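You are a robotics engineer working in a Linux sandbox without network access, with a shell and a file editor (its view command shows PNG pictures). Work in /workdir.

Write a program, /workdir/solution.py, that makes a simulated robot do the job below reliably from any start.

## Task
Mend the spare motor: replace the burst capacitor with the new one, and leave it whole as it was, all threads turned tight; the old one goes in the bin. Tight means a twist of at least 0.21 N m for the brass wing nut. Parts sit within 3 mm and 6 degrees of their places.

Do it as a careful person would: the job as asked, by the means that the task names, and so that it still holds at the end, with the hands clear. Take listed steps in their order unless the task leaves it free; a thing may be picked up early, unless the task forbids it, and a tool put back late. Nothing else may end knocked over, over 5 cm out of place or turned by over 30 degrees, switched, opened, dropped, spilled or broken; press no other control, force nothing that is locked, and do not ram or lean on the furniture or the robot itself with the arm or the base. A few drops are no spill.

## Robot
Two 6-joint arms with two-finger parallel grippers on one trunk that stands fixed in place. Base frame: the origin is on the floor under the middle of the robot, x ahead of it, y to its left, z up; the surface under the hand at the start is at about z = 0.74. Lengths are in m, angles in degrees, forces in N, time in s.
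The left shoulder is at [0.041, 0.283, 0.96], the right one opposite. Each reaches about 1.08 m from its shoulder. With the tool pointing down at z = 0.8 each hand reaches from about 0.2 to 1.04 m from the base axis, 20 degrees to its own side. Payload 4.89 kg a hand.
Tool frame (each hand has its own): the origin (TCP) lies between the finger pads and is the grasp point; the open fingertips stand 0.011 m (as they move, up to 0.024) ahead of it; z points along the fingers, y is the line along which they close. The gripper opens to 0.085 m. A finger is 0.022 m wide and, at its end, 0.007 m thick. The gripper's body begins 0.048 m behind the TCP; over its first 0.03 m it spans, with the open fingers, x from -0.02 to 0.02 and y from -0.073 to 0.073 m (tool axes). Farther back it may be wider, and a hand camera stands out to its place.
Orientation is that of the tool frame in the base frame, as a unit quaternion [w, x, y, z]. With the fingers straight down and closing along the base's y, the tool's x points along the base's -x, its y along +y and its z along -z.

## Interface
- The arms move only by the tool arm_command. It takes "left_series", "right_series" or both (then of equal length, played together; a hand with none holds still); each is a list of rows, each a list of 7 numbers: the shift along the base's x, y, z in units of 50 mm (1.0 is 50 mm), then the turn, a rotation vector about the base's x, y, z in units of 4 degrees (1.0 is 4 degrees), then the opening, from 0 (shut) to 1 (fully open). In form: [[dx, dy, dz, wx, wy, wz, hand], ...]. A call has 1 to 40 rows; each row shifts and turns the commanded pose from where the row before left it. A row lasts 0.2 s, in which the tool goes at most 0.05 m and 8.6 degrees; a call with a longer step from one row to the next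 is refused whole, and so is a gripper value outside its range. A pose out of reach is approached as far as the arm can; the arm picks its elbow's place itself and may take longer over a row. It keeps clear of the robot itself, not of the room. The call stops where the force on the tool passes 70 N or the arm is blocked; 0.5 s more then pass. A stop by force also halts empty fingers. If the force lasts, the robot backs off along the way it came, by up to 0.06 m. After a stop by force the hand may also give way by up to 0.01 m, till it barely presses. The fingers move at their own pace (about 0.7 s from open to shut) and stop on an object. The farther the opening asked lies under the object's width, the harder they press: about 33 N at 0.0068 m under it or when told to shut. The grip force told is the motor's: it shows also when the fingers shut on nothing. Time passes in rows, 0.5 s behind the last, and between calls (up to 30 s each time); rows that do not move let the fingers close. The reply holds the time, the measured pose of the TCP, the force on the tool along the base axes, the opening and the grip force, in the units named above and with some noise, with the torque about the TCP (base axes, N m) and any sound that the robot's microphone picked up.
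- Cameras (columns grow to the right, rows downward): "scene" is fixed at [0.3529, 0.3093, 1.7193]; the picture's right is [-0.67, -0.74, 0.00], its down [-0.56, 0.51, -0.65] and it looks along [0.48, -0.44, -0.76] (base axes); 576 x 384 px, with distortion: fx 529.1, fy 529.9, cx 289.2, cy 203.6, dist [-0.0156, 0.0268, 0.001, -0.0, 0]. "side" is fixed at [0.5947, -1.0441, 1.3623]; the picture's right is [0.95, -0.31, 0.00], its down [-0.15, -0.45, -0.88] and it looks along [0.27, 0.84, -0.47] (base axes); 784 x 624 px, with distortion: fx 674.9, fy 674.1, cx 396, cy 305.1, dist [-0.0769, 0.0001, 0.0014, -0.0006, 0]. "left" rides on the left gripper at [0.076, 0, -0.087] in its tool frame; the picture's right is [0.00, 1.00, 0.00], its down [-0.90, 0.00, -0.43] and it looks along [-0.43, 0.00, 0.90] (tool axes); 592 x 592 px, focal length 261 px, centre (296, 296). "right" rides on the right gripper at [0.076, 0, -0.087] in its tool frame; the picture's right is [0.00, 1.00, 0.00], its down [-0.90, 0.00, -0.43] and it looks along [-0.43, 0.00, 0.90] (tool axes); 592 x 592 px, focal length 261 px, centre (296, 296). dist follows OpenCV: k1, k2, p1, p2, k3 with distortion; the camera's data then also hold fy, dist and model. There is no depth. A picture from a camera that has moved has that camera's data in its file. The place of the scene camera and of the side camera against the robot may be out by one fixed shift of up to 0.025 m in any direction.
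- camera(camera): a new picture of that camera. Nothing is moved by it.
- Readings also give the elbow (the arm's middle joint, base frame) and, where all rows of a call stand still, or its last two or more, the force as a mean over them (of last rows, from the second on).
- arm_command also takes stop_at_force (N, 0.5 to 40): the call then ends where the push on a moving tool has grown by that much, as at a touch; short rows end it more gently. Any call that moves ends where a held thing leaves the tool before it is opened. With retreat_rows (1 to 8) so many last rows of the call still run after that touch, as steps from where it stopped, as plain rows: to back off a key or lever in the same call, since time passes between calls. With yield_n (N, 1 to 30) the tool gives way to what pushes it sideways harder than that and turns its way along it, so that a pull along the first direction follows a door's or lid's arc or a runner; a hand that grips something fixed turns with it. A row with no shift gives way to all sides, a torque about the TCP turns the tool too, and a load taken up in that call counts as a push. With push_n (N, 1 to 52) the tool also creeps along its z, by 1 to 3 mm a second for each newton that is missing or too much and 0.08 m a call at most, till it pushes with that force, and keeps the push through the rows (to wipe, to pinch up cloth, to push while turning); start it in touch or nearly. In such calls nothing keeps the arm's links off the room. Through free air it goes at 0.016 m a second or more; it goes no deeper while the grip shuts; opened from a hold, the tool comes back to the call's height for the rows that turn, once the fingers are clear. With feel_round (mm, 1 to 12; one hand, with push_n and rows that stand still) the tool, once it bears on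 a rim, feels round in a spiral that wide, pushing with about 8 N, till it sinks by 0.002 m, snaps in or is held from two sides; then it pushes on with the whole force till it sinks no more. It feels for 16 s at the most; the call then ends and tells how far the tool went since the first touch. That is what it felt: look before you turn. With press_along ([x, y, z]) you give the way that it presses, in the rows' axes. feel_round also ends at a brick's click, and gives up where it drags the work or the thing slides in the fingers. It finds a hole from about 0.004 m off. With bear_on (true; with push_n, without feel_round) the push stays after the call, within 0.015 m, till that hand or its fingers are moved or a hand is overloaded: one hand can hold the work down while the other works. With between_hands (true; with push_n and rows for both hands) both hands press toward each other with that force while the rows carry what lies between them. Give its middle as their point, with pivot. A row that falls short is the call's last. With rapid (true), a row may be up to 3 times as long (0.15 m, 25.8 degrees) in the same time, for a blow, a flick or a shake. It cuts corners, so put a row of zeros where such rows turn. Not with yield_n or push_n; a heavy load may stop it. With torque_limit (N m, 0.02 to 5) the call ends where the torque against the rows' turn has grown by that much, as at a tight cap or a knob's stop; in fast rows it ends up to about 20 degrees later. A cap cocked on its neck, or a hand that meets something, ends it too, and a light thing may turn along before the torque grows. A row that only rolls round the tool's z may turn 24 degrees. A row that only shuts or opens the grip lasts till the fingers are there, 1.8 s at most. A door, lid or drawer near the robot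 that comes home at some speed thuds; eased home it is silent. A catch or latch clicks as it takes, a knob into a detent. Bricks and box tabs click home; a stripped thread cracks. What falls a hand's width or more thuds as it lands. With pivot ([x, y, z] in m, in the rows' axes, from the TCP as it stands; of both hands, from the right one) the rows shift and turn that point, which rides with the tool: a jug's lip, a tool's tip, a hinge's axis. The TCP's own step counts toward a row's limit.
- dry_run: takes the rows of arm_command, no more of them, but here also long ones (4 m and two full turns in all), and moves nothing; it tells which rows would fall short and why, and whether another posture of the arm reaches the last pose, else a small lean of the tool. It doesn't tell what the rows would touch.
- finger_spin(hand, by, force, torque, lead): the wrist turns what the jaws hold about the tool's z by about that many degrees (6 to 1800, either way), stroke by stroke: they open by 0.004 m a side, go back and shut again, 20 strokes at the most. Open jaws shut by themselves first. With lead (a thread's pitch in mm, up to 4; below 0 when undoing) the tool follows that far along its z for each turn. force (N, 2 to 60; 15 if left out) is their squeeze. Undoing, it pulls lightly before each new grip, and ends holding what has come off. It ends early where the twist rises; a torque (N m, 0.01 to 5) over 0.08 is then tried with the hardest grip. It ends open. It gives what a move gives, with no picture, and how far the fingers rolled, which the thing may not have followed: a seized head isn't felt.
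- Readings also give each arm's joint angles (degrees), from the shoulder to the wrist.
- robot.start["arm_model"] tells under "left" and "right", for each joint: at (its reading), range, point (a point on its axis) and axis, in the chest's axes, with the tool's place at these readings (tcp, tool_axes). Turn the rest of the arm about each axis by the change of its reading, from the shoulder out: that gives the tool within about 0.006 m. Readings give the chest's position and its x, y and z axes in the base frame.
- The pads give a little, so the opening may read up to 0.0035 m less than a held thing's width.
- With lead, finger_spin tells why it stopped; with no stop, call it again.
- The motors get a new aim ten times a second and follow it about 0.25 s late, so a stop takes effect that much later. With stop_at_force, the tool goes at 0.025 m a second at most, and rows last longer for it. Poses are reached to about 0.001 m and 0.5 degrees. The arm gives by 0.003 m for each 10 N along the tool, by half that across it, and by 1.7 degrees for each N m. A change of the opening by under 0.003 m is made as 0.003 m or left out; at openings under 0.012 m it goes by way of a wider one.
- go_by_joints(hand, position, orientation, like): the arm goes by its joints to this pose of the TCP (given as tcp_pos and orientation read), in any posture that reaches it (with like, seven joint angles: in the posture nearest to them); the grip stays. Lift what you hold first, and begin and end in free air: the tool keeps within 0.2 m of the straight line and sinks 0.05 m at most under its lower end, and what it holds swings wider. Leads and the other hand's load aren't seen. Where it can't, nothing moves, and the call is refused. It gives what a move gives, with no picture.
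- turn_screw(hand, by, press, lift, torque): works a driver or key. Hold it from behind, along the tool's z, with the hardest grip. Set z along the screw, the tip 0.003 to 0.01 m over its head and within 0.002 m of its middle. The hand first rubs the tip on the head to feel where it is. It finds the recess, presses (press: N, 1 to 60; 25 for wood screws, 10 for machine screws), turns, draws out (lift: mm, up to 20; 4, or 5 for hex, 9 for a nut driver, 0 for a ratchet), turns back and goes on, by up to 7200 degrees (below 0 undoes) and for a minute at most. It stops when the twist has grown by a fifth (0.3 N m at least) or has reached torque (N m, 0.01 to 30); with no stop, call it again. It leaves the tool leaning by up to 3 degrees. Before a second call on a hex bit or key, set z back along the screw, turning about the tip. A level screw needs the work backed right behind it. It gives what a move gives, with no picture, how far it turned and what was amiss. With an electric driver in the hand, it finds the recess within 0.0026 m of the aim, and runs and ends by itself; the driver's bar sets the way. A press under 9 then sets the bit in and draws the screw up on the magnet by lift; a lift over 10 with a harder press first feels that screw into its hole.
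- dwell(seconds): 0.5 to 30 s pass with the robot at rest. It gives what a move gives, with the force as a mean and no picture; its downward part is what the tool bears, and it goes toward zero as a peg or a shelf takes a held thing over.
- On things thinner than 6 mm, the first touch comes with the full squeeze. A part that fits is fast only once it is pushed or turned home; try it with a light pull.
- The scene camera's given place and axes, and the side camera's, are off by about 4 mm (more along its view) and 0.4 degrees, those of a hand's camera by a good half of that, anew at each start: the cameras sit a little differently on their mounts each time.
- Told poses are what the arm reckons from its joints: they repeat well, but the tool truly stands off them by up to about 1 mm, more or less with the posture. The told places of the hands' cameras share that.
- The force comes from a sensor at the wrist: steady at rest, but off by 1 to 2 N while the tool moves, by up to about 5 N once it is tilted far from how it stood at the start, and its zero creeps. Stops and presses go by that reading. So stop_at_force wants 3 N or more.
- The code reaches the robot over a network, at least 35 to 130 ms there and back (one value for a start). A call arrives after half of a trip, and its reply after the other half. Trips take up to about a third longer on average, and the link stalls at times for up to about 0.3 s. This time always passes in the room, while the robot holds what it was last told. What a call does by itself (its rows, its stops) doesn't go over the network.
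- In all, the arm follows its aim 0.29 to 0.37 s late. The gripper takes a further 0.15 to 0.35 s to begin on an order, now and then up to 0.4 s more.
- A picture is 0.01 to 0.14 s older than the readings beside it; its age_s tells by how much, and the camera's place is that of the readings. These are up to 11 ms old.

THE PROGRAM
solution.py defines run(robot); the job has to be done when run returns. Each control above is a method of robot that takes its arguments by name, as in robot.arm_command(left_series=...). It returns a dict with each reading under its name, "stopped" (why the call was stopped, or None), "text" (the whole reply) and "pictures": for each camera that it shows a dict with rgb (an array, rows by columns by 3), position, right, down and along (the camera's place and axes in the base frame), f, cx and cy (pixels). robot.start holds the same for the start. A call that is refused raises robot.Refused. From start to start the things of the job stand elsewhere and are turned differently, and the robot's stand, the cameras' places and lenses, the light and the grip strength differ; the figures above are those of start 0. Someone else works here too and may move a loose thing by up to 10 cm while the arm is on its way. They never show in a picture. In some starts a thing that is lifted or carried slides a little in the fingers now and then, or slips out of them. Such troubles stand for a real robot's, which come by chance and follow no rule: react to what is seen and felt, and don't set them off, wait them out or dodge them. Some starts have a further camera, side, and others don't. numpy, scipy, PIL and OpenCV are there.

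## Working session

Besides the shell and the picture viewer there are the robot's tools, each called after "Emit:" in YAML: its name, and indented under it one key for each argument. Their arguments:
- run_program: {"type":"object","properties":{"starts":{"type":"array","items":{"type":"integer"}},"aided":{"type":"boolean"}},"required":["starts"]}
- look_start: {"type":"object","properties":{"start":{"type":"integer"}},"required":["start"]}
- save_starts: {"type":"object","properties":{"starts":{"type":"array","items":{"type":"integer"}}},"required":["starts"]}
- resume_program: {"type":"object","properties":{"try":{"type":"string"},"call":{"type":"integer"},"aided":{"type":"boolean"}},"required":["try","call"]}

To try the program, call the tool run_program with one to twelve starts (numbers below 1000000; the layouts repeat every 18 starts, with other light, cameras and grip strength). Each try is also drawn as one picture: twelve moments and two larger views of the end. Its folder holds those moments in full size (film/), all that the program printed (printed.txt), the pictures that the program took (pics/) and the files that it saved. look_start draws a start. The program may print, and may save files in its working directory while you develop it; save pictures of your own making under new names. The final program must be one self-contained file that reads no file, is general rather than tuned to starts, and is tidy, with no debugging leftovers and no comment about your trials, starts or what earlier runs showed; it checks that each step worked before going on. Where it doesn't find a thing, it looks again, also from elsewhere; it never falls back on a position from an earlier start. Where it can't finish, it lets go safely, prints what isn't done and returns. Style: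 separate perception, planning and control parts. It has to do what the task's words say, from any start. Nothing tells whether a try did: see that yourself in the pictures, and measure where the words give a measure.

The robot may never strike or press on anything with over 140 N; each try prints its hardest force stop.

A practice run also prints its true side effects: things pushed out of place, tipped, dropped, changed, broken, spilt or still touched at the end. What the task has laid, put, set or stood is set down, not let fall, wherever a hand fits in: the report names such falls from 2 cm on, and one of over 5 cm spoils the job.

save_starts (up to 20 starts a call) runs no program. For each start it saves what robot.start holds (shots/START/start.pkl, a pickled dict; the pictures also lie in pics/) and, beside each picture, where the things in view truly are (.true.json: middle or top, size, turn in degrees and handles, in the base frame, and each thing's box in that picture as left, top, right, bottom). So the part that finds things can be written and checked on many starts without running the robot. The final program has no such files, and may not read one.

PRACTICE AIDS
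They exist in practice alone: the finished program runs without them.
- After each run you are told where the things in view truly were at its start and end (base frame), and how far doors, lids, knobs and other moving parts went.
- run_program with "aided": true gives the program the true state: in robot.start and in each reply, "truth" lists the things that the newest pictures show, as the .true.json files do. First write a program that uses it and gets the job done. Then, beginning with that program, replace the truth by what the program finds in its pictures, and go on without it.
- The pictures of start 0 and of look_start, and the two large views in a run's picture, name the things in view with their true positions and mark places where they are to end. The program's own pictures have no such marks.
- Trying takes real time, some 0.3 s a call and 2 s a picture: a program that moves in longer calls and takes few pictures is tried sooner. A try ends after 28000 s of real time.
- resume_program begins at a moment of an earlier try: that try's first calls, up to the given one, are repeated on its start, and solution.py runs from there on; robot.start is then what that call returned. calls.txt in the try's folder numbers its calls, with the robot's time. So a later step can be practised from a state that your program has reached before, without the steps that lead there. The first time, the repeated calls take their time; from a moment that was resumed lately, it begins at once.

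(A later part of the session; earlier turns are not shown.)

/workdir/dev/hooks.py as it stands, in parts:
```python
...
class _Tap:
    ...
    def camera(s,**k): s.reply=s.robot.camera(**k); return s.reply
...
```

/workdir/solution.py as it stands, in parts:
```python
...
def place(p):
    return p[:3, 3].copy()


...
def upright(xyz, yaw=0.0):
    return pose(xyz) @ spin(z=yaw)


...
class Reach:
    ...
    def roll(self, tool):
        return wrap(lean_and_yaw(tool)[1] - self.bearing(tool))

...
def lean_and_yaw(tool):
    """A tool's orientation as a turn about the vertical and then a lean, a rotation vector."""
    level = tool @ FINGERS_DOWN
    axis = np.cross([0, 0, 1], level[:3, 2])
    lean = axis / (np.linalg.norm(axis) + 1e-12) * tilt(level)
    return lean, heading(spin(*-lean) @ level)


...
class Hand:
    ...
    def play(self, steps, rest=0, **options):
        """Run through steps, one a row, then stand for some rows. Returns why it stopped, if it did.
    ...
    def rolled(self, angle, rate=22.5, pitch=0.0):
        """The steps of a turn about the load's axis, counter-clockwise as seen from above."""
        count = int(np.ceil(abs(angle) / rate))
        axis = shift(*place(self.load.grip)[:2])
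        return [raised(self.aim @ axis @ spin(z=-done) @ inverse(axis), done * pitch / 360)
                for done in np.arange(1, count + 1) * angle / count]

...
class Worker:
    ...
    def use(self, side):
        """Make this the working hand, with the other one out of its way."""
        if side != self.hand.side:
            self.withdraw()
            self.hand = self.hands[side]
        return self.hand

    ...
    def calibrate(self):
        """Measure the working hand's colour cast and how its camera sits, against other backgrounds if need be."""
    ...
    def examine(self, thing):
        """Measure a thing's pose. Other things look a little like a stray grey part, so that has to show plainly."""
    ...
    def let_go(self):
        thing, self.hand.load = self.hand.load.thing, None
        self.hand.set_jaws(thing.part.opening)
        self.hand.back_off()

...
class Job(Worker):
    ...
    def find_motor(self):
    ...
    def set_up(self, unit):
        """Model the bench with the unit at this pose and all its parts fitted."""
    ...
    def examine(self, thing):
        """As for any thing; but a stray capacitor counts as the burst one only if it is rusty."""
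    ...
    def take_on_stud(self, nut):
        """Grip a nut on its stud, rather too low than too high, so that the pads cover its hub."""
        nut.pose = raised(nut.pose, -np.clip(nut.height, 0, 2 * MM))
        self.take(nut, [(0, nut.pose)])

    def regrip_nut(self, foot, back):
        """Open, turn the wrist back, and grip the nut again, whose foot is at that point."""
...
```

View /workdir/v/b.png

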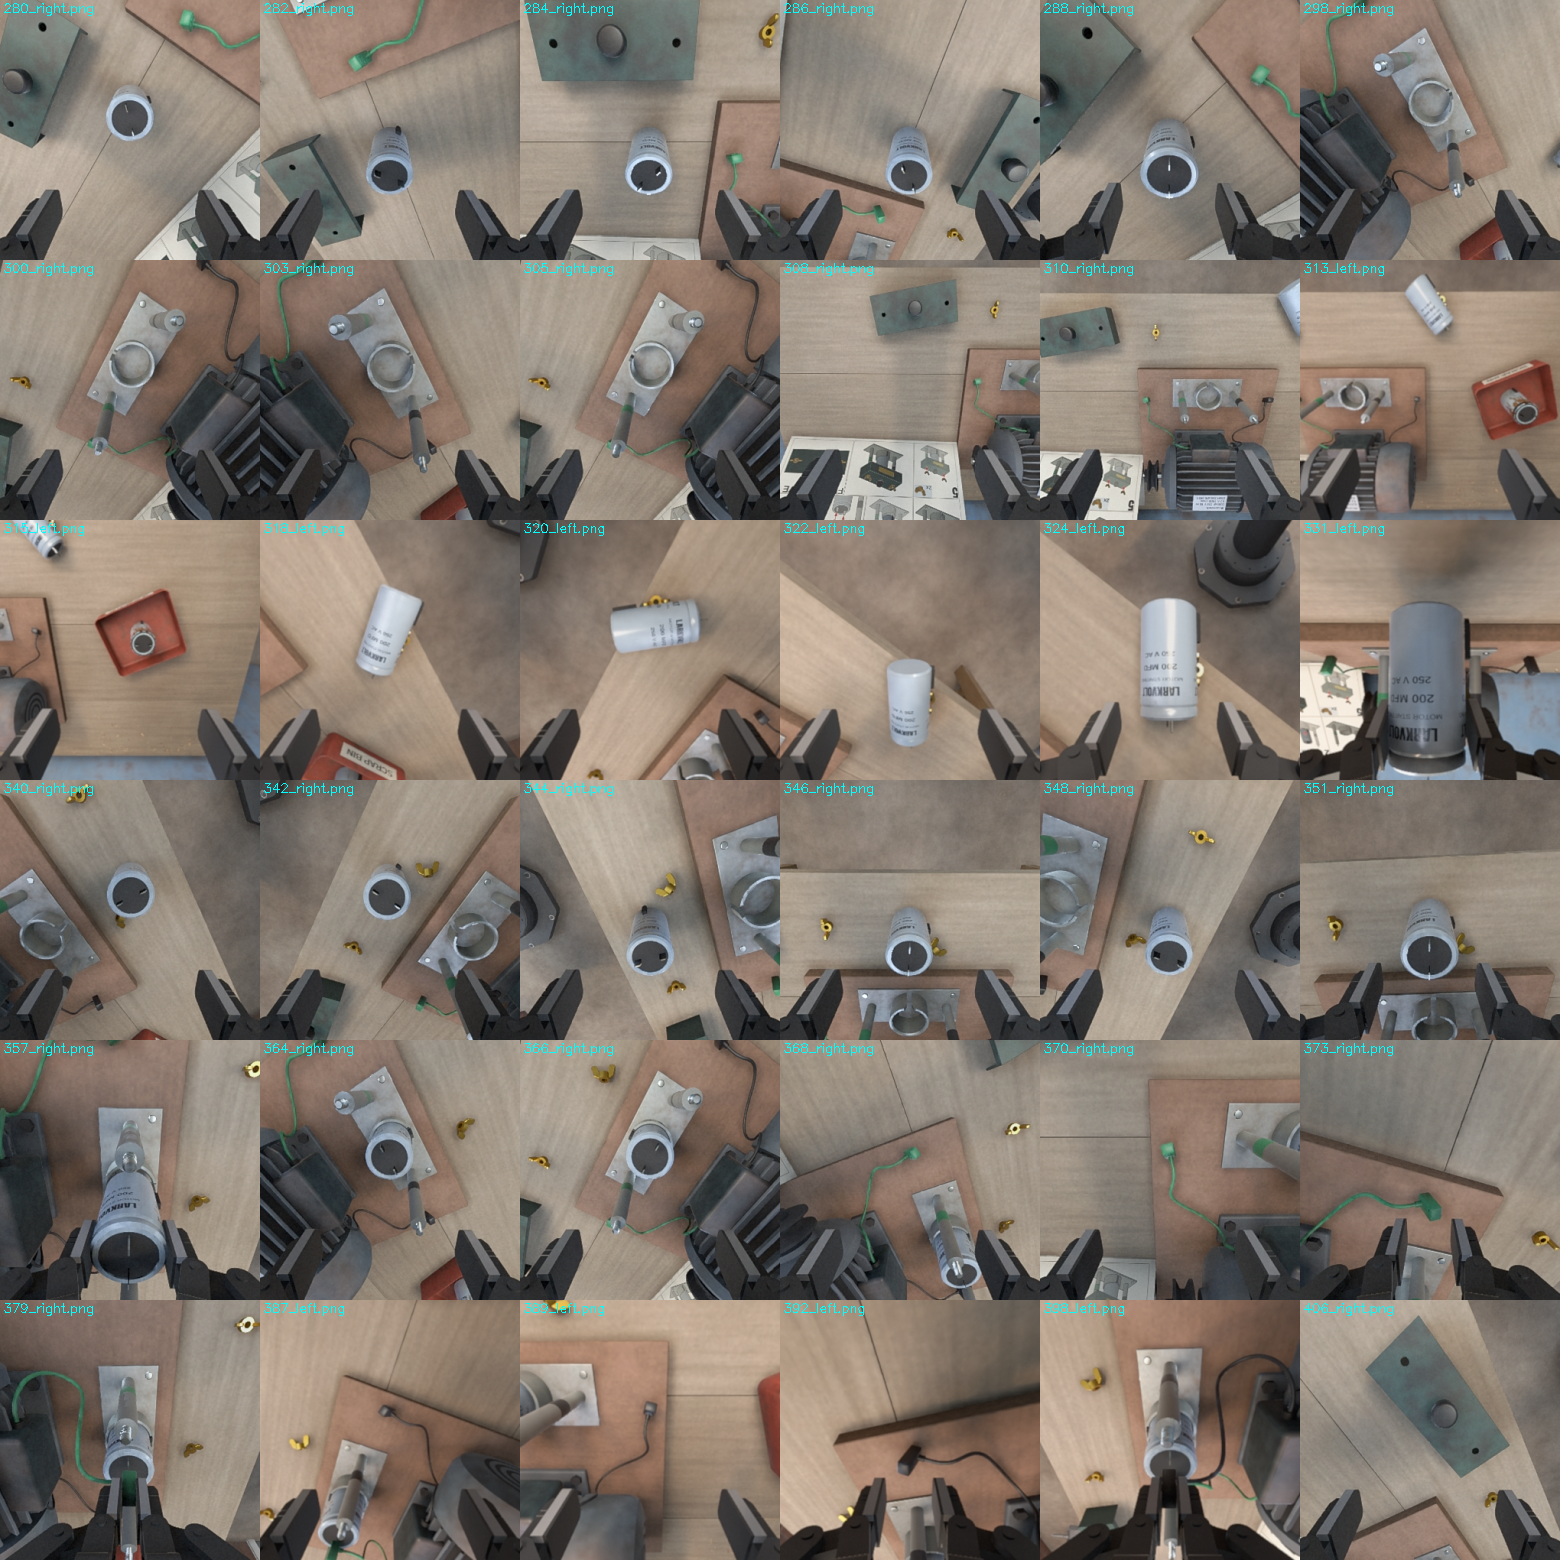

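View /workdir/v/a.png

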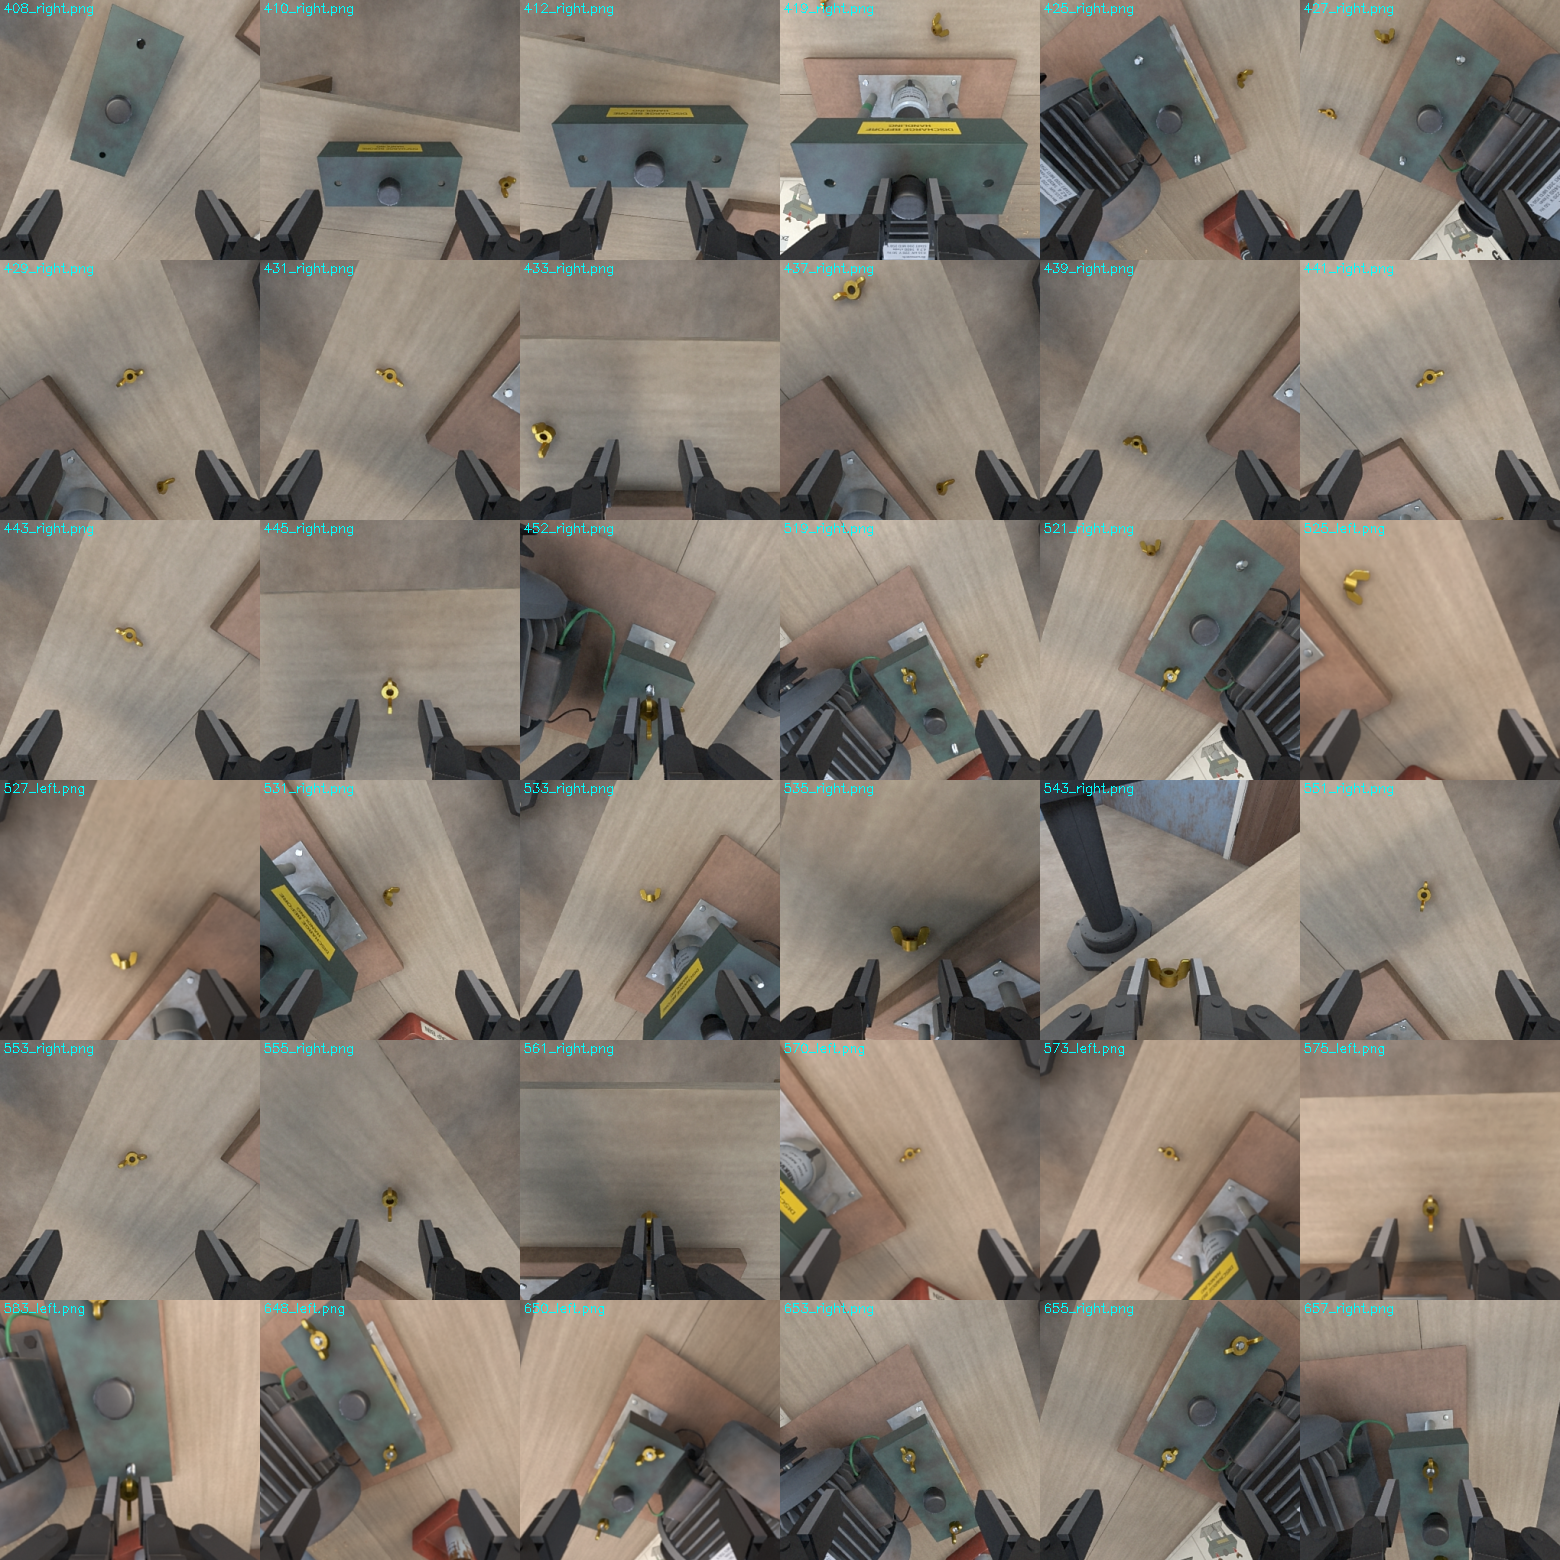

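Emit:
run_program:
  starts: [128,129,130,131,132,133,134,135,136,137,138,139]

```text
start 128: the program ran to its end; ended at 1373 s after 528 calls; force stops 0; side effects: none; picture: runs/067_start128/film.png
truly, at the start (base frame, m): new capacitor middle [0.748, -0.175, 0.789], turned -61.0 degrees; green terminal hood middle [0.755, 0.0, 0.881], turned -90.0 degrees; brass wing nut middle [0.755, 0.056, 0.9], turned -90.0 degrees; brass wing nut middle [0.755, -0.056, 0.9], turned -90.0 degrees; burst capacitor middle [0.753, 0.0, 0.813], turned -90.0 degrees; scrap tray top [0.809, 0.324, 0.744], turned -87.0 degrees
truly, at the end (base frame, m): new capacitor middle [0.753, 0.0, 0.813], turned -90.0 degrees; green terminal hood middle [0.755, 0.001, 0.881], turned -90.0 degrees; brass wing nut middle [0.755, 0.056, 0.9], turned 42.0 degrees; brass wing nut middle [0.755, -0.056, 0.9], turned -90.0 degrees; burst capacitor middle [0.808, 0.324, 0.793], turned -90.0 degrees; scrap tray top [0.809, 0.324, 0.744], turned -87.0 degrees
Done: the right wing nut took 0.38 N m, the left wing nut took 0.46 N m.

start 129: the program ran to its end; ended at 1353 s after 538 calls; force stops 0; side effects: none; picture: runs/067_start129/film.png
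truly, at the start (base frame, m): new capacitor middle [0.647, -0.218, 0.789], turned 30.0 degrees; green terminal hood middle [0.755, -0.15, 0.881], turned -90.0 degrees; brass wing nut middle [0.755, -0.094, 0.9], turned -90.0 degrees; brass wing nut middle [0.755, -0.206, 0.9], turned -90.0 degrees; burst capacitor middle [0.753, -0.15, 0.813], turned -90.0 degrees; scrap tray top [0.689, 0.131, 0.744], turned -62.0 degrees; bin middle [0.689, 0.131, 0.765], turned -62.0 degrees; black motor lead middle [0.81, -0.095, 0.829]; green motor lead middle [0.81, -0.205, 0.829]
truly, at the end (base frame, m): new capacitor middle [0.753, -0.15, 0.813], turned -90.0 degrees; green terminal hood middle [0.756, -0.15, 0.881], turned -90.0 degrees; black push-on terminal middle [0.755, -0.138, 0.866], turned -91.0 degrees; green push-on terminal middle [0.755, -0.162, 0.866], turned -90.0 degrees; brass wing nut middle [0.755, -0.094, 0.9], turned -107.0 degrees; brass wing nut middle [0.755, -0.206, 0.9], turned -107.0 degrees; burst capacitor middle [0.688, 0.133, 0.793], turned -90.0 degrees; scrap tray top [0.689, 0.131, 0.744], turned -62.0 degrees
Done: the right wing nut took 0.41 N m, the left wing nut took 0.36 N m.

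start 130: the program ran to its end; ended at 1370 s after 528 calls; force stops 0; side effects: none; picture: runs/067_start130/film.png
truly, at the start (base frame, m): new capacitor middle [0.8, -0.255, 0.789], turned -29.0 degrees; green terminal hood middle [0.755, -0.05, 0.881], turned -90.0 degrees; brass wing nut middle [0.755, 0.006, 0.9], turned -90.0 degrees; brass wing nut middle [0.755, -0.106, 0.9], turned -90.0 degrees; burst capacitor middle [0.753, -0.05, 0.813], turned -90.0 degrees; scrap tray top [0.838, 0.279, 0.744], turned -89.0 degrees; green motor lead middle [0.81, -0.105, 0.829]
truly, at the end (base frame, m): new capacitor middle [0.753, -0.05, 0.813], turned -90.0 degrees; green terminal hood middle [0.756, -0.049, 0.881], turned -90.0 degrees; brass wing nut middle [0.755, 0.006, 0.9], turned 38.0 degrees; brass wing nut middle [0.755, -0.106, 0.9], turned -99.0 degrees; burst capacitor middle [0.838, 0.278, 0.793], turned -90.0 degrees; scrap tray top [0.838, 0.279, 0.744], turned -89.0 degrees
Done: the right wing nut took 0.39 N m, the left wing nut took 0.46 N m.

start 131: the program ran to its end; ended at 1415 s after 544 calls; force stops 0; side effects: none; picture: runs/067_start131/film.png
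truly, at the start (base frame, m): new capacitor middle [0.866, -0.262, 0.789], turned -113.0 degrees; green terminal hood middle [0.805, 0.0, 0.881], turned -90.0 degrees; brass wing nut middle [0.805, 0.056, 0.9], turned -90.0 degrees; brass wing nut middle [0.805, -0.056, 0.9], turned -90.0 degrees; burst capacitor middle [0.803, 0.0, 0.813], turned -90.0 degrees; scrap tray top [0.937, 0.271, 0.744], turned -113.0 degrees
truly, at the end (base frame, m): new capacitor middle [0.803, 0.0, 0.813], turned -90.0 degrees; green terminal hood middle [0.805, 0.001, 0.881], turned -90.0 degrees; brass wing nut middle [0.805, 0.056, 0.9], turned 49.0 degrees; brass wing nut middle [0.805, -0.056, 0.9], turned -98.0 degrees; burst capacitor middle [0.936, 0.27, 0.793], turned -90.0 degrees; scrap tray top [0.937, 0.271, 0.744], turned -113.0 degrees
Done: the right wing nut took 0.34 N m, the left wing nut took 0.39 N m.

start 132: the program ran to its end; ended at 1514 s after 578 calls; force stops 0; side effects: none; picture: runs/067_start132/film.png
truly, at the start (base frame, m): new capacitor middle [0.616, -0.158, 0.789], turned 143.0 degrees; green terminal hood middle [0.755, -0.05, 0.881], turned -90.0 degrees; brass wing nut middle [0.755, 0.006, 0.9], turned -90.0 degrees; brass wing nut middle [0.755, -0.106, 0.9], turned -90.0 degrees; burst capacitor middle [0.753, -0.05, 0.813], turned -90.0 degrees; scrap tray top [0.744, 0.282, 0.744], turned -57.0 degrees
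truly, at the end (base frame, m): new capacitor middle [0.753, -0.05, 0.813], turned -90.0 degrees; green terminal hood middle [0.756, -0.05, 0.881], turned -90.0 degrees; brass wing nut middle [0.755, 0.006, 0.9], turned 44.0 degrees; brass wing nut middle [0.755, -0.106, 0.9], turned -101.0 degrees; burst capacitor middle [0.744, 0.281, 0.793], turned -91.0 degrees; scrap tray top [0.744, 0.282, 0.744], turned -57.0 degrees
Trying again because the left wing nut slipped out of the fingers.
Trying again because the burst capacitor slipped out of the fingers.
Done: the right wing nut took 0.40 N m, the left wing nut took 0.40 N m.

start 133: the program ran to its end; ended at 1341 s after 550 calls; force stops 0; side effects: none; picture: runs/067_start133/film.png
truly, at the start (base frame, m): new capacitor middle [0.725, -0.314, 0.789], turned -18.0 degrees; green terminal hood middle [0.805, -0.1, 0.881], turned -90.0 degrees; brass wing nut middle [0.805, -0.044, 0.9], turned -90.0 degrees; brass wing nut middle [0.805, -0.156, 0.9], turned -90.0 degrees; burst capacitor middle [0.803, -0.1, 0.813], turned -90.0 degrees; scrap tray top [0.815, 0.18, 0.744], turned -100.0 degrees; bin middle [0.815, 0.18, 0.765], turned -100.0 degrees
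truly, at the end (base frame, m): new capacitor middle [0.803, -0.1, 0.813], turned -91.0 degrees; green terminal hood middle [0.806, -0.1, 0.881], turned -90.0 degrees; brass wing nut middle [0.805, -0.044, 0.9], turned -100.0 degrees; brass wing nut middle [0.805, -0.156, 0.9], turned -104.0 degrees; burst capacitor middle [0.813, 0.179, 0.793], turned -89.0 degrees; scrap tray top [0.815, 0.18, 0.744], turned -100.0 degrees
Done: the right wing nut took 0.42 N m, the left wing nut took 0.40 N m.

start 134: the program ran to its end; ended at 1452 s after 563 calls; force stops 0; side effects: none; picture: runs/067_start134/film.png
truly, at the start (base frame, m): new capacitor middle [0.662, -0.042, 0.789], turned -46.0 degrees; green terminal hood middle [0.755, -0.1, 0.881], turned -90.0 degrees; brass wing nut middle [0.755, -0.044, 0.9], turned -90.0 degrees; brass wing nut middle [0.755, -0.156, 0.9], turned -90.0 degrees; burst capacitor middle [0.753, -0.1, 0.813], turned -90.0 degrees; scrap tray top [0.841, 0.245, 0.744], turned -112.0 degrees; green motor lead middle [0.81, -0.155, 0.829]
truly, at the end (base frame, m): new capacitor middle [0.753, -0.1, 0.813], turned -90.0 degrees; green terminal hood middle [0.755, -0.1, 0.881], turned -90.0 degrees; brass wing nut middle [0.755, -0.044, 0.9], turned -99.0 degrees; brass wing nut middle [0.755, -0.156, 0.9], turned -105.0 degrees; burst capacitor middle [0.841, 0.244, 0.793], turned -92.0 degrees; scrap tray top [0.841, 0.245, 0.744], turned -112.0 degrees
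Trying again because the right wing nut is not where it was.
Done: the right wing nut took 0.35 N m, the left wing nut took 0.39 N m.

start 135: the program ran to its end; ended at 1386 s after 545 calls; force stops 0; side effects: none; picture: runs/067_start135/film.png
truly, at the start (base frame, m): new capacitor middle [0.728, -0.283, 0.789], turned 179.0 degrees; green terminal hood middle [0.755, -0.05, 0.881], turned -90.0 degrees; brass wing nut middle [0.755, 0.006, 0.9], turned -90.0 degrees; brass wing nut middle [0.755, -0.106, 0.9], turned -90.0 degrees; burst capacitor middle [0.753, -0.05, 0.813], turned -90.0 degrees; scrap tray top [0.864, 0.227, 0.744], turned -113.0 degrees; green motor lead middle [0.81, -0.105, 0.829]
truly, at the end (base frame, m): new capacitor middle [0.753, -0.05, 0.813], turned -90.0 degrees; green terminal hood middle [0.756, -0.05, 0.881], turned -90.0 degrees; brass wing nut middle [0.755, 0.006, 0.9], turned 41.0 degrees; brass wing nut middle [0.755, -0.106, 0.9], turned 73.0 degrees; burst capacitor middle [0.863, 0.226, 0.793], turned -90.0 degrees; scrap tray top [0.864, 0.227, 0.744], turned -113.0 degrees
Done: the right wing nut took 0.45 N m, the left wing nut took 0.41 N m.

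start 136: the program ran to its end; ended at 1442 s after 542 calls; force stops 0; side effects: none; picture: runs/067_start136/film.png
truly, at the start (base frame, m): new capacitor middle [0.726, -0.028, 0.789], turned -70.0 degrees; green terminal hood middle [0.805, 0.0, 0.881], turned -90.0 degrees; brass wing nut middle [0.805, 0.056, 0.9], turned -90.0 degrees; brass wing nut middle [0.805, -0.056, 0.9], turned -90.0 degrees; burst capacitor middle [0.803, 0.0, 0.813], turned -90.0 degrees; scrap tray top [0.905, 0.337, 0.744], turned -71.0 degrees; green motor lead middle [0.86, -0.055, 0.829]
truly, at the end (base frame, m): new capacitor middle [0.803, 0.0, 0.813], turned -90.0 degrees; green terminal hood middle [0.805, -0.001, 0.881], turned -90.0 degrees; brass wing nut middle [0.805, 0.056, 0.9], turned 49.0 degrees; brass wing nut middle [0.805, -0.056, 0.9], turned -99.0 degrees; burst capacitor middle [0.904, 0.335, 0.793], turned -90.0 degrees; scrap tray top [0.905, 0.337, 0.744], turned -71.0 degrees
Done: the right wing nut took 0.36 N m, the left wing nut took 0.42 N m.

start 137: the program ran to its end; ended at 1444 s after 551 calls; force stops 0; side effects: none; picture: runs/067_start137/film.png
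truly, at the start (base frame, m): new capacitor middle [0.731, 0.033, 0.789], turned 160.0 degrees; green terminal hood middle [0.855, 0.0, 0.881], turned -90.0 degrees; brass wing nut middle [0.855, 0.056, 0.9], turned -90.0 degrees; brass wing nut middle [0.855, -0.056, 0.9], turned -90.0 degrees; burst capacitor middle [0.853, 0.0, 0.813], turned -90.0 degrees; scrap tray top [0.928, 0.32, 0.744], turned -111.0 degrees
truly, at the end (base frame, m): new capacitor middle [0.853, 0.0, 0.813], turned -90.0 degrees; green terminal hood middle [0.855, -0.001, 0.881], turned -90.0 degrees; brass wing nut middle [0.855, 0.056, 0.9], turned 48.0 degrees; brass wing nut middle [0.855, -0.056, 0.9], turned -98.0 degrees; burst capacitor middle [0.927, 0.319, 0.793], turned -90.0 degrees; scrap tray top [0.928, 0.32, 0.744], turned -111.0 degrees
Trying again because the hood is not where it was.
Done: the right wing nut took 0.41 N m, the left wing nut took 0.41 N m.

start 138: the program ran to its end; ended at 1357 s after 534 calls; force stops 0; side effects: none; picture: runs/067_start138/film.png
truly, at the start (base frame, m): new capacitor middle [0.884, -0.492, 0.789], turned -114.0 degrees; green terminal hood middle [0.855, -0.15, 0.881], turned -90.0 degrees; brass wing nut middle [0.855, -0.094, 0.9], turned -90.0 degrees; brass wing nut middle [0.855, -0.206, 0.9], turned -90.0 degrees; burst capacitor middle [0.853, -0.15, 0.813], turned -90.0 degrees; scrap tray top [0.799, 0.121, 0.744], turned -104.0 degrees; bin middle [0.799, 0.121, 0.765], turned -104.0 degrees; green motor lead middle [0.91, -0.205, 0.829]
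truly, at the end (base frame, m): new capacitor middle [0.853, -0.15, 0.813], turned -89.0 degrees; green terminal hood middle [0.856, -0.151, 0.881], turned -90.0 degrees; black push-on terminal middle [0.855, -0.138, 0.866], turned -90.0 degrees; green push-on terminal middle [0.855, -0.162, 0.866], turned -89.0 degrees; brass wing nut middle [0.855, -0.094, 0.9], turned -106.0 degrees; brass wing nut middle [0.855, -0.206, 0.9], turned -111.0 degrees; burst capacitor middle [0.798, 0.122, 0.793], turned -90.0 degrees; scrap tray top [0.799, 0.121, 0.744], turned -104.0 degrees
Done: the right wing nut took 0.45 N m, the left wing nut took 0.48 N m.

start 139: the program ran to its end; ended at 1369 s after 534 calls; force stops 0; side effects: none; picture: runs/067_start139/film.png
truly, at the start (base frame, m): new capacitor middle [0.691, -0.275, 0.789], turned -169.0 degrees; green terminal hood middle [0.755, -0.05, 0.881], turned -90.0 degrees; brass wing nut middle [0.755, 0.006, 0.9], turned -90.0 degrees; brass wing nut middle [0.755, -0.106, 0.9], turned -90.0 degrees; burst capacitor middle [0.753, -0.05, 0.813], turned -90.0 degrees; scrap tray top [0.797, 0.296, 0.744], turned -99.0 degrees
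truly, at the end (base frame, m): new capacitor middle [0.753, -0.05, 0.813], turned -90.0 degrees; green terminal hood middle [0.755, -0.05, 0.881], turned -90.0 degrees; brass wing nut middle [0.755, 0.006, 0.9], turned 41.0 degrees; brass wing nut middle [0.755, -0.106, 0.9], turned -103.0 degrees; burst capacitor middle [0.796, 0.295, 0.793], turned -90.0 degrees
Done: the right wing nut took 0.46 N m, the left wing nut took 0.43 N m.
```

```bash
cd /workdir && tail -3 runs/067_start128/calls.txt && cat > dev/probe.py <<'EOF'


def run(robot):
    job = Job(robot)
    job.set_up(upright((0.755, 0.0, 0.74), 0))
    for side in job.hands:
        job.use(side); job.calibrate()
    for name in ("right", "left"):
        nut = job.nuts[name]
        job.examine(nut); job.take_on_stud(nut)
        hand, rows = job.hand, []
        for k in range(24):
            hand.play(hand.rolled(-2), 4)
            truth = robot.camera(camera=hand.side).get("truth") or []
            yaw = [t["yaw"] for t in truth if "wing nut" in t["name"] and t["centre"][1] * nut.side > 0]
            rows.append(f"{hand.twist:.2f}@{yaw[0] if yaw else None}")
            if hand.twist > 0.45:
                break
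        print(name, hand.side, " ".join(rows))
        job.let_go()
EOF
cat src/[a-y]_*.py dev/probe.py > solution.py && python -m py_compile solution.py
```

```text
526 1364.0 s camera
527 1367.9 s arm_command
528 1373.3 s arm_command
```

Emit:
resume_program:
  try: "067_start128"
  call: 528
  aided: true

```text
start 128: the program ran to its end; ended at 1508 s after 96 calls; force stops 0; side effects: none; picture: runs/068_start128/film.png
truly, at the start (base frame, m): new capacitor middle [0.748, -0.175, 0.789], turned -61.0 degrees; green terminal hood middle [0.755, 0.0, 0.881], turned -90.0 degrees; brass wing nut middle [0.755, 0.056, 0.9], turned -90.0 degrees; brass wing nut middle [0.755, -0.056, 0.9], turned -90.0 degrees; burst capacitor middle [0.753, 0.0, 0.813], turned -90.0 degrees; scrap tray top [0.809, 0.324, 0.744], turned -87.0 degrees
truly, at the end (base frame, m): new capacitor middle [0.753, 0.0, 0.813], turned -90.0 degrees; green terminal hood middle [0.755, 0.001, 0.881], turned -90.0 degrees; brass wing nut middle [0.755, 0.056, 0.9], turned 36.0 degrees; brass wing nut middle [0.755, -0.056, 0.9], turned -103.0 degrees; burst capacitor middle [0.808, 0.324, 0.793], turned -90.0 degrees; scrap tray top [0.809, 0.324, 0.744], turned -87.0 degrees; black motor lead middle [0.812, 0.049, 0.824]; green motor lead middle [0.811, -0.052, 0.826]; bin middle [0.809, 0.324, 0.765], turned -87.0 degrees
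right right 0.08@-90.0 0.09@-90.0 0.01@-90.0 0.04@-90.0 -0.02@-90.0 -0.04@-90.0 -0.02@-90.0 -0.05@-90.0 -0.02@-90.0 0.10@-90.0 0.22@-91.0 0.24@-91.0 0.29@-93.0 0.30@-95.0 0.35@-97.0 0.45@-99.0 0.37@-101.0 0.51@-102.0
left left 0.07@42.0 0.05@42.0 0.02@42.0 -0.02@42.0 -0.03@42.0 -0.03@42.0 -0.05@42.0 -0.06@42.0 -0.08@42.0 0.02@42.0 0.26@42.0 0.41@41.0 0.36@40.0 0.39@38.0 0.49@36.0
```

```bash
cd /workdir && cat > dev/probe.py <<'EOF'


def run(robot):
    job = Job(robot)
    job.set_up(upright((0.755, 0.0, 0.74), 0))
    for side in job.hands:
        job.use(side); job.calibrate()
    def read(hand, n=6):
        values = []
        for _ in range(n):
            hand.play([], 1); values.append(hand.twist)
        return np.mean(values), np.std(values, ddof=1)
    for name, limit in (("right", 0.42), ("left", 0.42), ("right", 0.42), ("left", 0.42), ("right", 1.0), ("left", 0.7)):
        nut = job.nuts[name]
        job.examine(nut)
        free = read(job.hand, 12)
        job.take_on_stud(nut)
        hand, rows = job.hand, []
        hand.play(hand.rolled(-12), 2)
        for k in range(45):
            hand.play(hand.rolled(-2 if limit < 0.6 else -3), 3)
            mean, sd = read(hand)
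            truth = robot.camera(camera=hand.side).get("truth") or []
            yaw = [t["yaw"] for t in truth if "wing nut" in t["name"] and t["centre"][1] * nut.side > 0]
            rows.append(f"{mean:.2f}@{yaw[0] if yaw else 0:.0f}")
            if mean > limit or hand.heard:
                break
        print(name, hand.side, "free %.3f sd %.3f" % free, " ".join(rows), hand.heard, hand.reading[hand.side + "_wrist_force"], hand.width)
        hand.heard.clear()
        job.let_go()
EOF
cat src/[a-y]_*.py dev/probe.py > solution.py && python -m py_compile solution.py
```

```text
(no output)
```

Emit:
resume_program:
  try: "067_start128"
  call: 528
  aided: true

```text
start 128: the program ran to its end; ended at 2631 s after 1240 calls; force stops 0; side effects: none; picture: runs/069_start128/film.png
truly, at the start (base frame, m): new capacitor middle [0.748, -0.175, 0.789], turned -61.0 degrees; green terminal hood middle [0.755, 0.0, 0.881], turned -90.0 degrees; brass wing nut middle [0.755, 0.056, 0.9], turned -90.0 degrees; brass wing nut middle [0.755, -0.056, 0.9], turned -90.0 degrees; burst capacitor middle [0.753, 0.0, 0.813], turned -90.0 degrees; scrap tray top [0.809, 0.324, 0.744], turned -87.0 degrees
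truly, at the end (base frame, m): new capacitor middle [0.753, 0.0, 0.813], turned -90.0 degrees; green terminal hood middle [0.755, 0.001, 0.881], turned -90.0 degrees; brass wing nut middle [0.755, 0.056, 0.9], turned -56.0 degrees; brass wing nut middle [0.755, -0.056, 0.9], turned 105.0 degrees; burst capacitor middle [0.808, 0.324, 0.793], turned -90.0 degrees; scrap tray top [0.809, 0.324, 0.744], turned -87.0 degrees; black motor lead middle [0.812, 0.049, 0.824]; green motor lead middle [0.811, -0.052, 0.826]; bin middle [0.809, 0.324, 0.765], turned -87.0 degrees
right right free 0.019 sd 0.003 -0.04@-90 -0.04@-90 -0.05@-89 0.11@-89 0.19@-90 0.21@-92 0.23@-94 0.25@-96 0.23@-98 0.28@-100 0.27@-102 0.29@-103 0.34@-105 0.30@-107 0.30@-109 0.36@-111 0.36@-113 0.39@-115 0.36@-117 0.37@-119 0.39@-121 0.40@-123 0.42@-125 0.41@-127 0.43@-129 [] [-0.7, 0.8, 0.9] 0.0124
left left free -0.032 sd 0.006 -0.10@43 -0.08@43 -0.08@44 0.02@44 0.14@43 0.24@41 0.25@40 0.29@38 0.31@36 0.28@34 0.29@32 0.32@30 0.30@28 0.35@26 0.35@24 0.35@22 0.34@20 0.37@18 0.37@16 0.39@14 0.43@12 [] [0.2, -0.4, 0.6] 0.0124
right right free 0.002 sd 0.004 -0.07@-128 -0.08@-128 -0.02@-128 0.07@-128 0.28@-128 0.38@-130 0.39@-131 0.42@-133 0.44@-135 [] [-2.4, -2.6, -0.9] 0.0124
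left left free -0.022 sd 0.006 -0.10@13 -0.09@13 -0.09@13 0.09@13 0.26@13 0.35@12 0.38@10 0.39@8 0.42@6 0.41@4 0.41@2 0.44@0 [] [0.6, -0.3, -0.2] 0.0124
right right free 0.009 sd 0.003 -0.08@-135 -0.02@-135 0.14@-135 0.37@-136 0.51@-138 0.53@-141 0.56@-144 0.60@-147 0.61@-150 0.59@-153 0.62@-156 0.61@-159 0.61@-162 0.59@-164 0.65@-168 0.67@-171 0.67@-174 0.68@-176 0.71@-179 0.69@178 0.71@175 0.72@172 0.70@169 0.78@166 0.77@163 0.79@160 0.76@157 0.75@154 0.81@151 0.82@148 0.85@145 0.81@142 0.84@139 0.84@136 0.84@134 0.91@131 0.90@128 0.88@125 0.92@122 0.94@119 0.95@116 0.93@113 0.95@110 0.98@107 0.96@104 [] [-2.9, 2.9, -0.6] 0.0132
left left free -0.013 sd 0.005 -0.09@1 -0.07@1 0.19@1 0.40@0 0.50@-3 0.54@-6 0.55@-9 0.58@-12 0.56@-15 0.60@-18 0.57@-21 0.61@-24 0.62@-27 0.63@-30 0.65@-33 0.61@-36 0.64@-38 0.68@-41 0.66@-44 0.68@-48 0.68@-50 0.69@-53 0.71@-56 [] [0.8, 2.5, 0.8] 0.0128
```

```bash
cd /workdir && cat > dev/probe.py <<'EOF'


def run(robot):
    job = Job(robot)
    job.find_motor()
    nut = job.nuts["right"]
    job.examine(nut)
    hand = job.hand
    hand.play([], 3); print("free", hand.twist)
    job.take_on_stud(nut)
    hand.play(hand.rolled(-14), 2)
    for step in (2, 2, 2, 2, 2, 3, 3, 10, 10, 10, 10, 10, 10):
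        hand.play(hand.rolled(-step, 3), 3)
        values = [hand.twist]
        for seconds in (1, 1, 2, 4, 8, 16):
            hand.reading = robot.dwell(seconds=seconds); values.append(hand.twist)
        truth = robot.camera(camera=hand.side).get("truth") or []
        yaw = [t["yaw"] for t in truth if "wing nut" in t["name"] and t["centre"][1] < place(job.bench.unit)[1]]
        print(step, f"tool {lean_and_yaw(hand.pose)[1]:.1f} aim {lean_and_yaw(hand.aim)[1]:.1f} nut", yaw, values, hand.reading["right_wrist_force"])
    print(hand.reading["text"][-600:])
    job.let_go()
    hand.play([], 3); print("free", hand.twist)
EOF
cat src/[a-y]_*.py dev/probe.py > solution.py && python -m py_compile solution.py
```

```text
(no output)
```

Emit:
run_program:
  starts: [128,129]
  aided: true

```text
start 128: the program ran to its end; ended at 566 s after 138 calls; force stops 0; side effects: none; picture: runs/070_start128/film.png
truly, at the start (base frame, m): new capacitor middle [0.748, -0.175, 0.789], turned -61.0 degrees; green terminal hood middle [0.755, 0.0, 0.881], turned -90.0 degrees; brass wing nut middle [0.755, 0.056, 0.9], turned -90.0 degrees; brass wing nut middle [0.755, -0.056, 0.9], turned -90.0 degrees; burst capacitor middle [0.753, 0.0, 0.813], turned -90.0 degrees; scrap tray top [0.809, 0.324, 0.744], turned -87.0 degrees
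truly, at the end (base frame, m): new capacitor middle [0.748, -0.175, 0.789], turned -61.0 degrees; green terminal hood middle [0.755, 0.0, 0.881], turned -90.0 degrees; brass wing nut middle [0.755, 0.056, 0.9], turned -90.0 degrees; brass wing nut middle [0.755, -0.056, 0.9], turned -157.0 degrees; burst capacitor middle [0.753, 0.0, 0.813], turned -90.0 degrees; scrap tray top [0.809, 0.324, 0.744], turned -87.0 degrees; green motor lead middle [0.81, -0.055, 0.829]; black motor lead middle [0.81, 0.054, 0.829]; capacitor leaflet middle [1.004, -0.385, 0.873], turned -86.0 degrees; bin middle [0.809, 0.324, 0.765], turned -87.0 degrees
free 0.01
2 tool 73.9 aim 73.9 nut [-88.0] [-0.02, -0.03, -0.04, -0.04, -0.04, -0.06, -0.04] [-0.5, 0.4, -0.3]
2 tool 71.8 aim 71.9 nut [-88.0] [0.05, 0.03, 0.02, 0.0, 0.0, -0.02, -0.01] [0.0, -0.4, -0.4]
2 tool 69.9 aim 69.9 nut [-89.0] [0.1, 0.07, 0.06, 0.04, 0.02, 0.02, 0.02] [-1.2, -0.8, 0.3]
2 tool 67.8 aim 67.9 nut [-91.0] [0.09, 0.07, 0.07, 0.09, 0.06, 0.04, 0.03] [-0.8, 0.4, -0.1]
2 tool 65.9 aim 65.9 nut [-93.0] [0.11, 0.08, 0.08, 0.08, 0.06, 0.07, 0.04] [-0.4, 0.1, -0.2]
3 tool 62.9 aim 62.9 nut [-96.0] [0.12, 0.07, 0.03, 0.1, 0.06, 0.05, 0.03] [-0.5, 0.3, -0.7]
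3 tool 59.8 aim 59.9 nut [-99.0] [0.12, 0.07, 0.08, 0.06, 0.07, 0.04, 0.07] [-0.1, 0.1, -0.7]
10 tool 50.1 aim 49.9 nut [-109.0] [0.13, 0.09, 0.13, 0.12, 0.09, 0.13, 0.05] [-1.1, -0.6, -0.1]
10 tool 40.2 aim 39.9 nut [-118.0] [0.24, 0.16, 0.17, 0.15, 0.16, 0.16, 0.13] [0.1, -0.2, -0.3]
10 tool 30.3 aim 29.9 nut [-128.0] [0.39, 0.3, 0.25, 0.27, 0.22, 0.17, 0.17] [-0.6, -0.1, -0.1]
10 tool 20.4 aim 19.9 nut [-137.0] [0.48, 0.4, 0.33, 0.28, 0.25, 0.21, 0.21] [0.1, -0.1, -0.5]
10 tool 10.3 aim 9.9 nut [-147.0] [0.69, 0.48, 0.45, 0.36, 0.3, 0.28, 0.26] [-0.7, -0.2, 0.6]
10 tool 0.3 aim -0.1 nut [-157.0] [0.81, 0.59, 0.52, 0.42, 0.38, 0.33, 0.3] [0.0, 0.6, -0.5]
t: [-0.08, 0.05, -0.02]
left_width: 0.0852
left_grip_force: 0.0
left_joint angles: [-45.7, -8.4, 0.0, 101.1, 92.6, 90.1, -5.7]
left_elbow: [0.022, 0.371, 1.38]
right_tcp_pos: [0.7551, -0.0569, 0.9175]
right_orientation: [-0.002, -0.003, 1.0, 0.001]
right_wrist_force: [0.0, 0.6, -0.5]
right_mean force: [-0.53, 0.25, -0.3]
right_moment: [-0.05, 0.11, 0.3]
right_width: 0.0124
right_grip_force: 41.2
right_joint angles: [17.7, 44.1, 0.0, 61.5, 105.5, 89.9, 17.4]
right_elbow: [0.3401, -0.323, 1.265]
chest position: [-0.0001, -0.0, 0.96]
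chest axes: [[1.0, 0.0, 0.0], [0.0, 1.0, 0.0], [0.0, 0.0, 1.0]]
free 0.02

start 129: the program ran to its end; ended at 565 s after 136 calls; force stops 0; side effects: none; picture: runs/070_start129/film.png
truly, at the start (base frame, m): new capacitor middle [0.647, -0.218, 0.789], turned 30.0 degrees; green terminal hood middle [0.755, -0.15, 0.881], turned -90.0 degrees; brass wing nut middle [0.755, -0.094, 0.9], turned -90.0 degrees; brass wing nut middle [0.755, -0.206, 0.9], turned -90.0 degrees; burst capacitor middle [0.753, -0.15, 0.813], turned -90.0 degrees; scrap tray top [0.689, 0.131, 0.744], turned -62.0 degrees; bin middle [0.689, 0.131, 0.765], turned -62.0 degrees; black motor lead middle [0.81, -0.095, 0.829]; green motor lead middle [0.81, -0.205, 0.829]
truly, at the end (base frame, m): new capacitor middle [0.647, -0.218, 0.789], turned 30.0 degrees; green terminal hood middle [0.755, -0.15, 0.881], turned -90.0 degrees; brass wing nut middle [0.755, -0.094, 0.9], turned -90.0 degrees; brass wing nut middle [0.755, -0.206, 0.9], turned -157.0 degrees; burst capacitor middle [0.753, -0.15, 0.813], turned -90.0 degrees; scrap tray top [0.689, 0.131, 0.744], turned -62.0 degrees; green motor lead middle [0.81, -0.205, 0.829]; black motor lead middle [0.81, -0.095, 0.829]; bin middle [0.689, 0.131, 0.765], turned -62.0 degrees; capacitor leaflet middle [1.008, -0.536, 0.873], turned -93.0 degrees
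free 0.0
2 tool 73.4 aim 73.5 nut [-88.0] [-0.05, -0.05, -0.04, -0.05, -0.04, -0.05, -0.06] [-0.3, -0.4, 0.1]
2 tool 71.8 aim 71.5 nut [-88.0] [0.03, 0.01, 0.02, 0.01, -0.01, -0.02, -0.02] [0.3, -1.1, 0.0]
2 tool 69.8 aim 69.5 nut [-90.0] [0.06, 0.03, 0.02, 0.02, 0.06, 0.01, -0.01] [0.9, -0.4, -0.1]
2 tool 67.8 aim 67.5 nut [-91.0] [0.07, 0.03, 0.05, 0.06, 0.04, 0.05, 0.05] [-1.4, -0.2, 1.2]
2 tool 65.8 aim 65.5 nut [-93.0] [0.1, 0.03, 0.02, 0.06, 0.04, 0.01, 0.03] [0.5, 0.0, -0.4]
3 tool 62.8 aim 62.5 nut [-96.0] [0.14, 0.04, 0.03, 0.06, 0.07, 0.08, 0.03] [0.8, -0.1, -0.2]
3 tool 59.8 aim 59.5 nut [-99.0] [0.13, 0.05, 0.09, 0.05, 0.05, 0.06, 0.07] [0.2, 0.1, -0.1]
10 tool 49.8 aim 49.5 nut [-109.0] [0.23, 0.16, 0.14, 0.08, 0.09, 0.06, 0.07] [0.7, -0.8, -0.1]
10 tool 39.9 aim 39.5 nut [-118.0] [0.23, 0.21, 0.15, 0.15, 0.11, 0.13, 0.12] [-0.1, -0.1, 0.5]
10 tool 30.1 aim 29.5 nut [-128.0] [0.43, 0.3, 0.25, 0.24, 0.18, 0.19, 0.16] [-1.1, -0.3, 0.6]
10 tool 20.1 aim 19.5 nut [-138.0] [0.47, 0.37, 0.34, 0.25, 0.21, 0.21, 0.23] [-2.6, -2.9, 0.1]
10 tool 10.2 aim 9.5 nut [-147.0] [0.6, 0.47, 0.4, 0.3, 0.28, 0.25, 0.24] [0.0, 0.1, 0.1]
10 tool 0.2 aim -0.5 nut [-157.0] [0.81, 0.54, 0.45, 0.37, 0.31, 0.28, 0.25] [-3.3, -3.5, 0.9]
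.01]
left_width: 0.0853
left_grip_force: 0.0
left_joint angles: [-45.8, -8.7, 0.0, 101.4, 93.0, 90.0, -5.8]
left_elbow: [0.0201, 0.369, 1.3799]
right_tcp_pos: [0.7555, -0.2057, 0.9172]
right_orientation: [0.0, -0.002, 1.0, -0.001]
right_wrist_force: [-3.3, -3.5, 0.9]
right_mean force: [-2.37, -3.23, 0.81]
right_moment: [-0.03, -0.08, 0.25]
right_width: 0.0124
right_grip_force: 42.3
right_joint angles: [6.6, 36.2, 0.0, 75.4, 111.6, 90.1, 6.4]
right_elbow: [0.3081, -0.3839, 1.303]
chest position: [-0.0001, 0.0, 0.9599]
chest axes: [[1.0, 0.0, 0.0001], [0.0, 1.0, 0.0001], [-0.0001, -0.0001, 1.0]]
free -0.01
```

```bash
cd /workdir && cat > dev/probe.py <<'EOF'


def run(robot):
    job = Job(robot)
    job.find_motor()
    nut = job.nuts["right"]
    job.examine(nut)
    hand = job.hand
    job.take_on_stud(nut)
    hand.play(hand.rolled(-30, 10), 2)
    for block in range(14):
        values = []
        if hand.reach.roll(hand.pose) < -135:
            job.regrip_nut(place(nut.pose), 180); hand.play(hand.rolled(-14), 2); print("regrip")
        for k in range(8):
            hand.play(hand.rolled(-3), 3)
            values.append(hand.twist)
            if hand.heard:
                break
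        hand.reading = robot.dwell(seconds=30)
        truth = robot.camera(camera=hand.side).get("truth") or []
        yaw = [t["yaw"] for t in truth if "wing nut" in t["name"] and t["centre"][1] < place(job.bench.unit)[1]]
        print("nut", yaw, values, "settled", hand.twist, hand.width, hand.heard)
        if hand.heard or max(values) > 2.2:
            break
    job.let_go()
EOF
cat src/[a-y]_*.py dev/probe.py > solution.py && python -m py_compile solution.py
```

```text
(no output)
```

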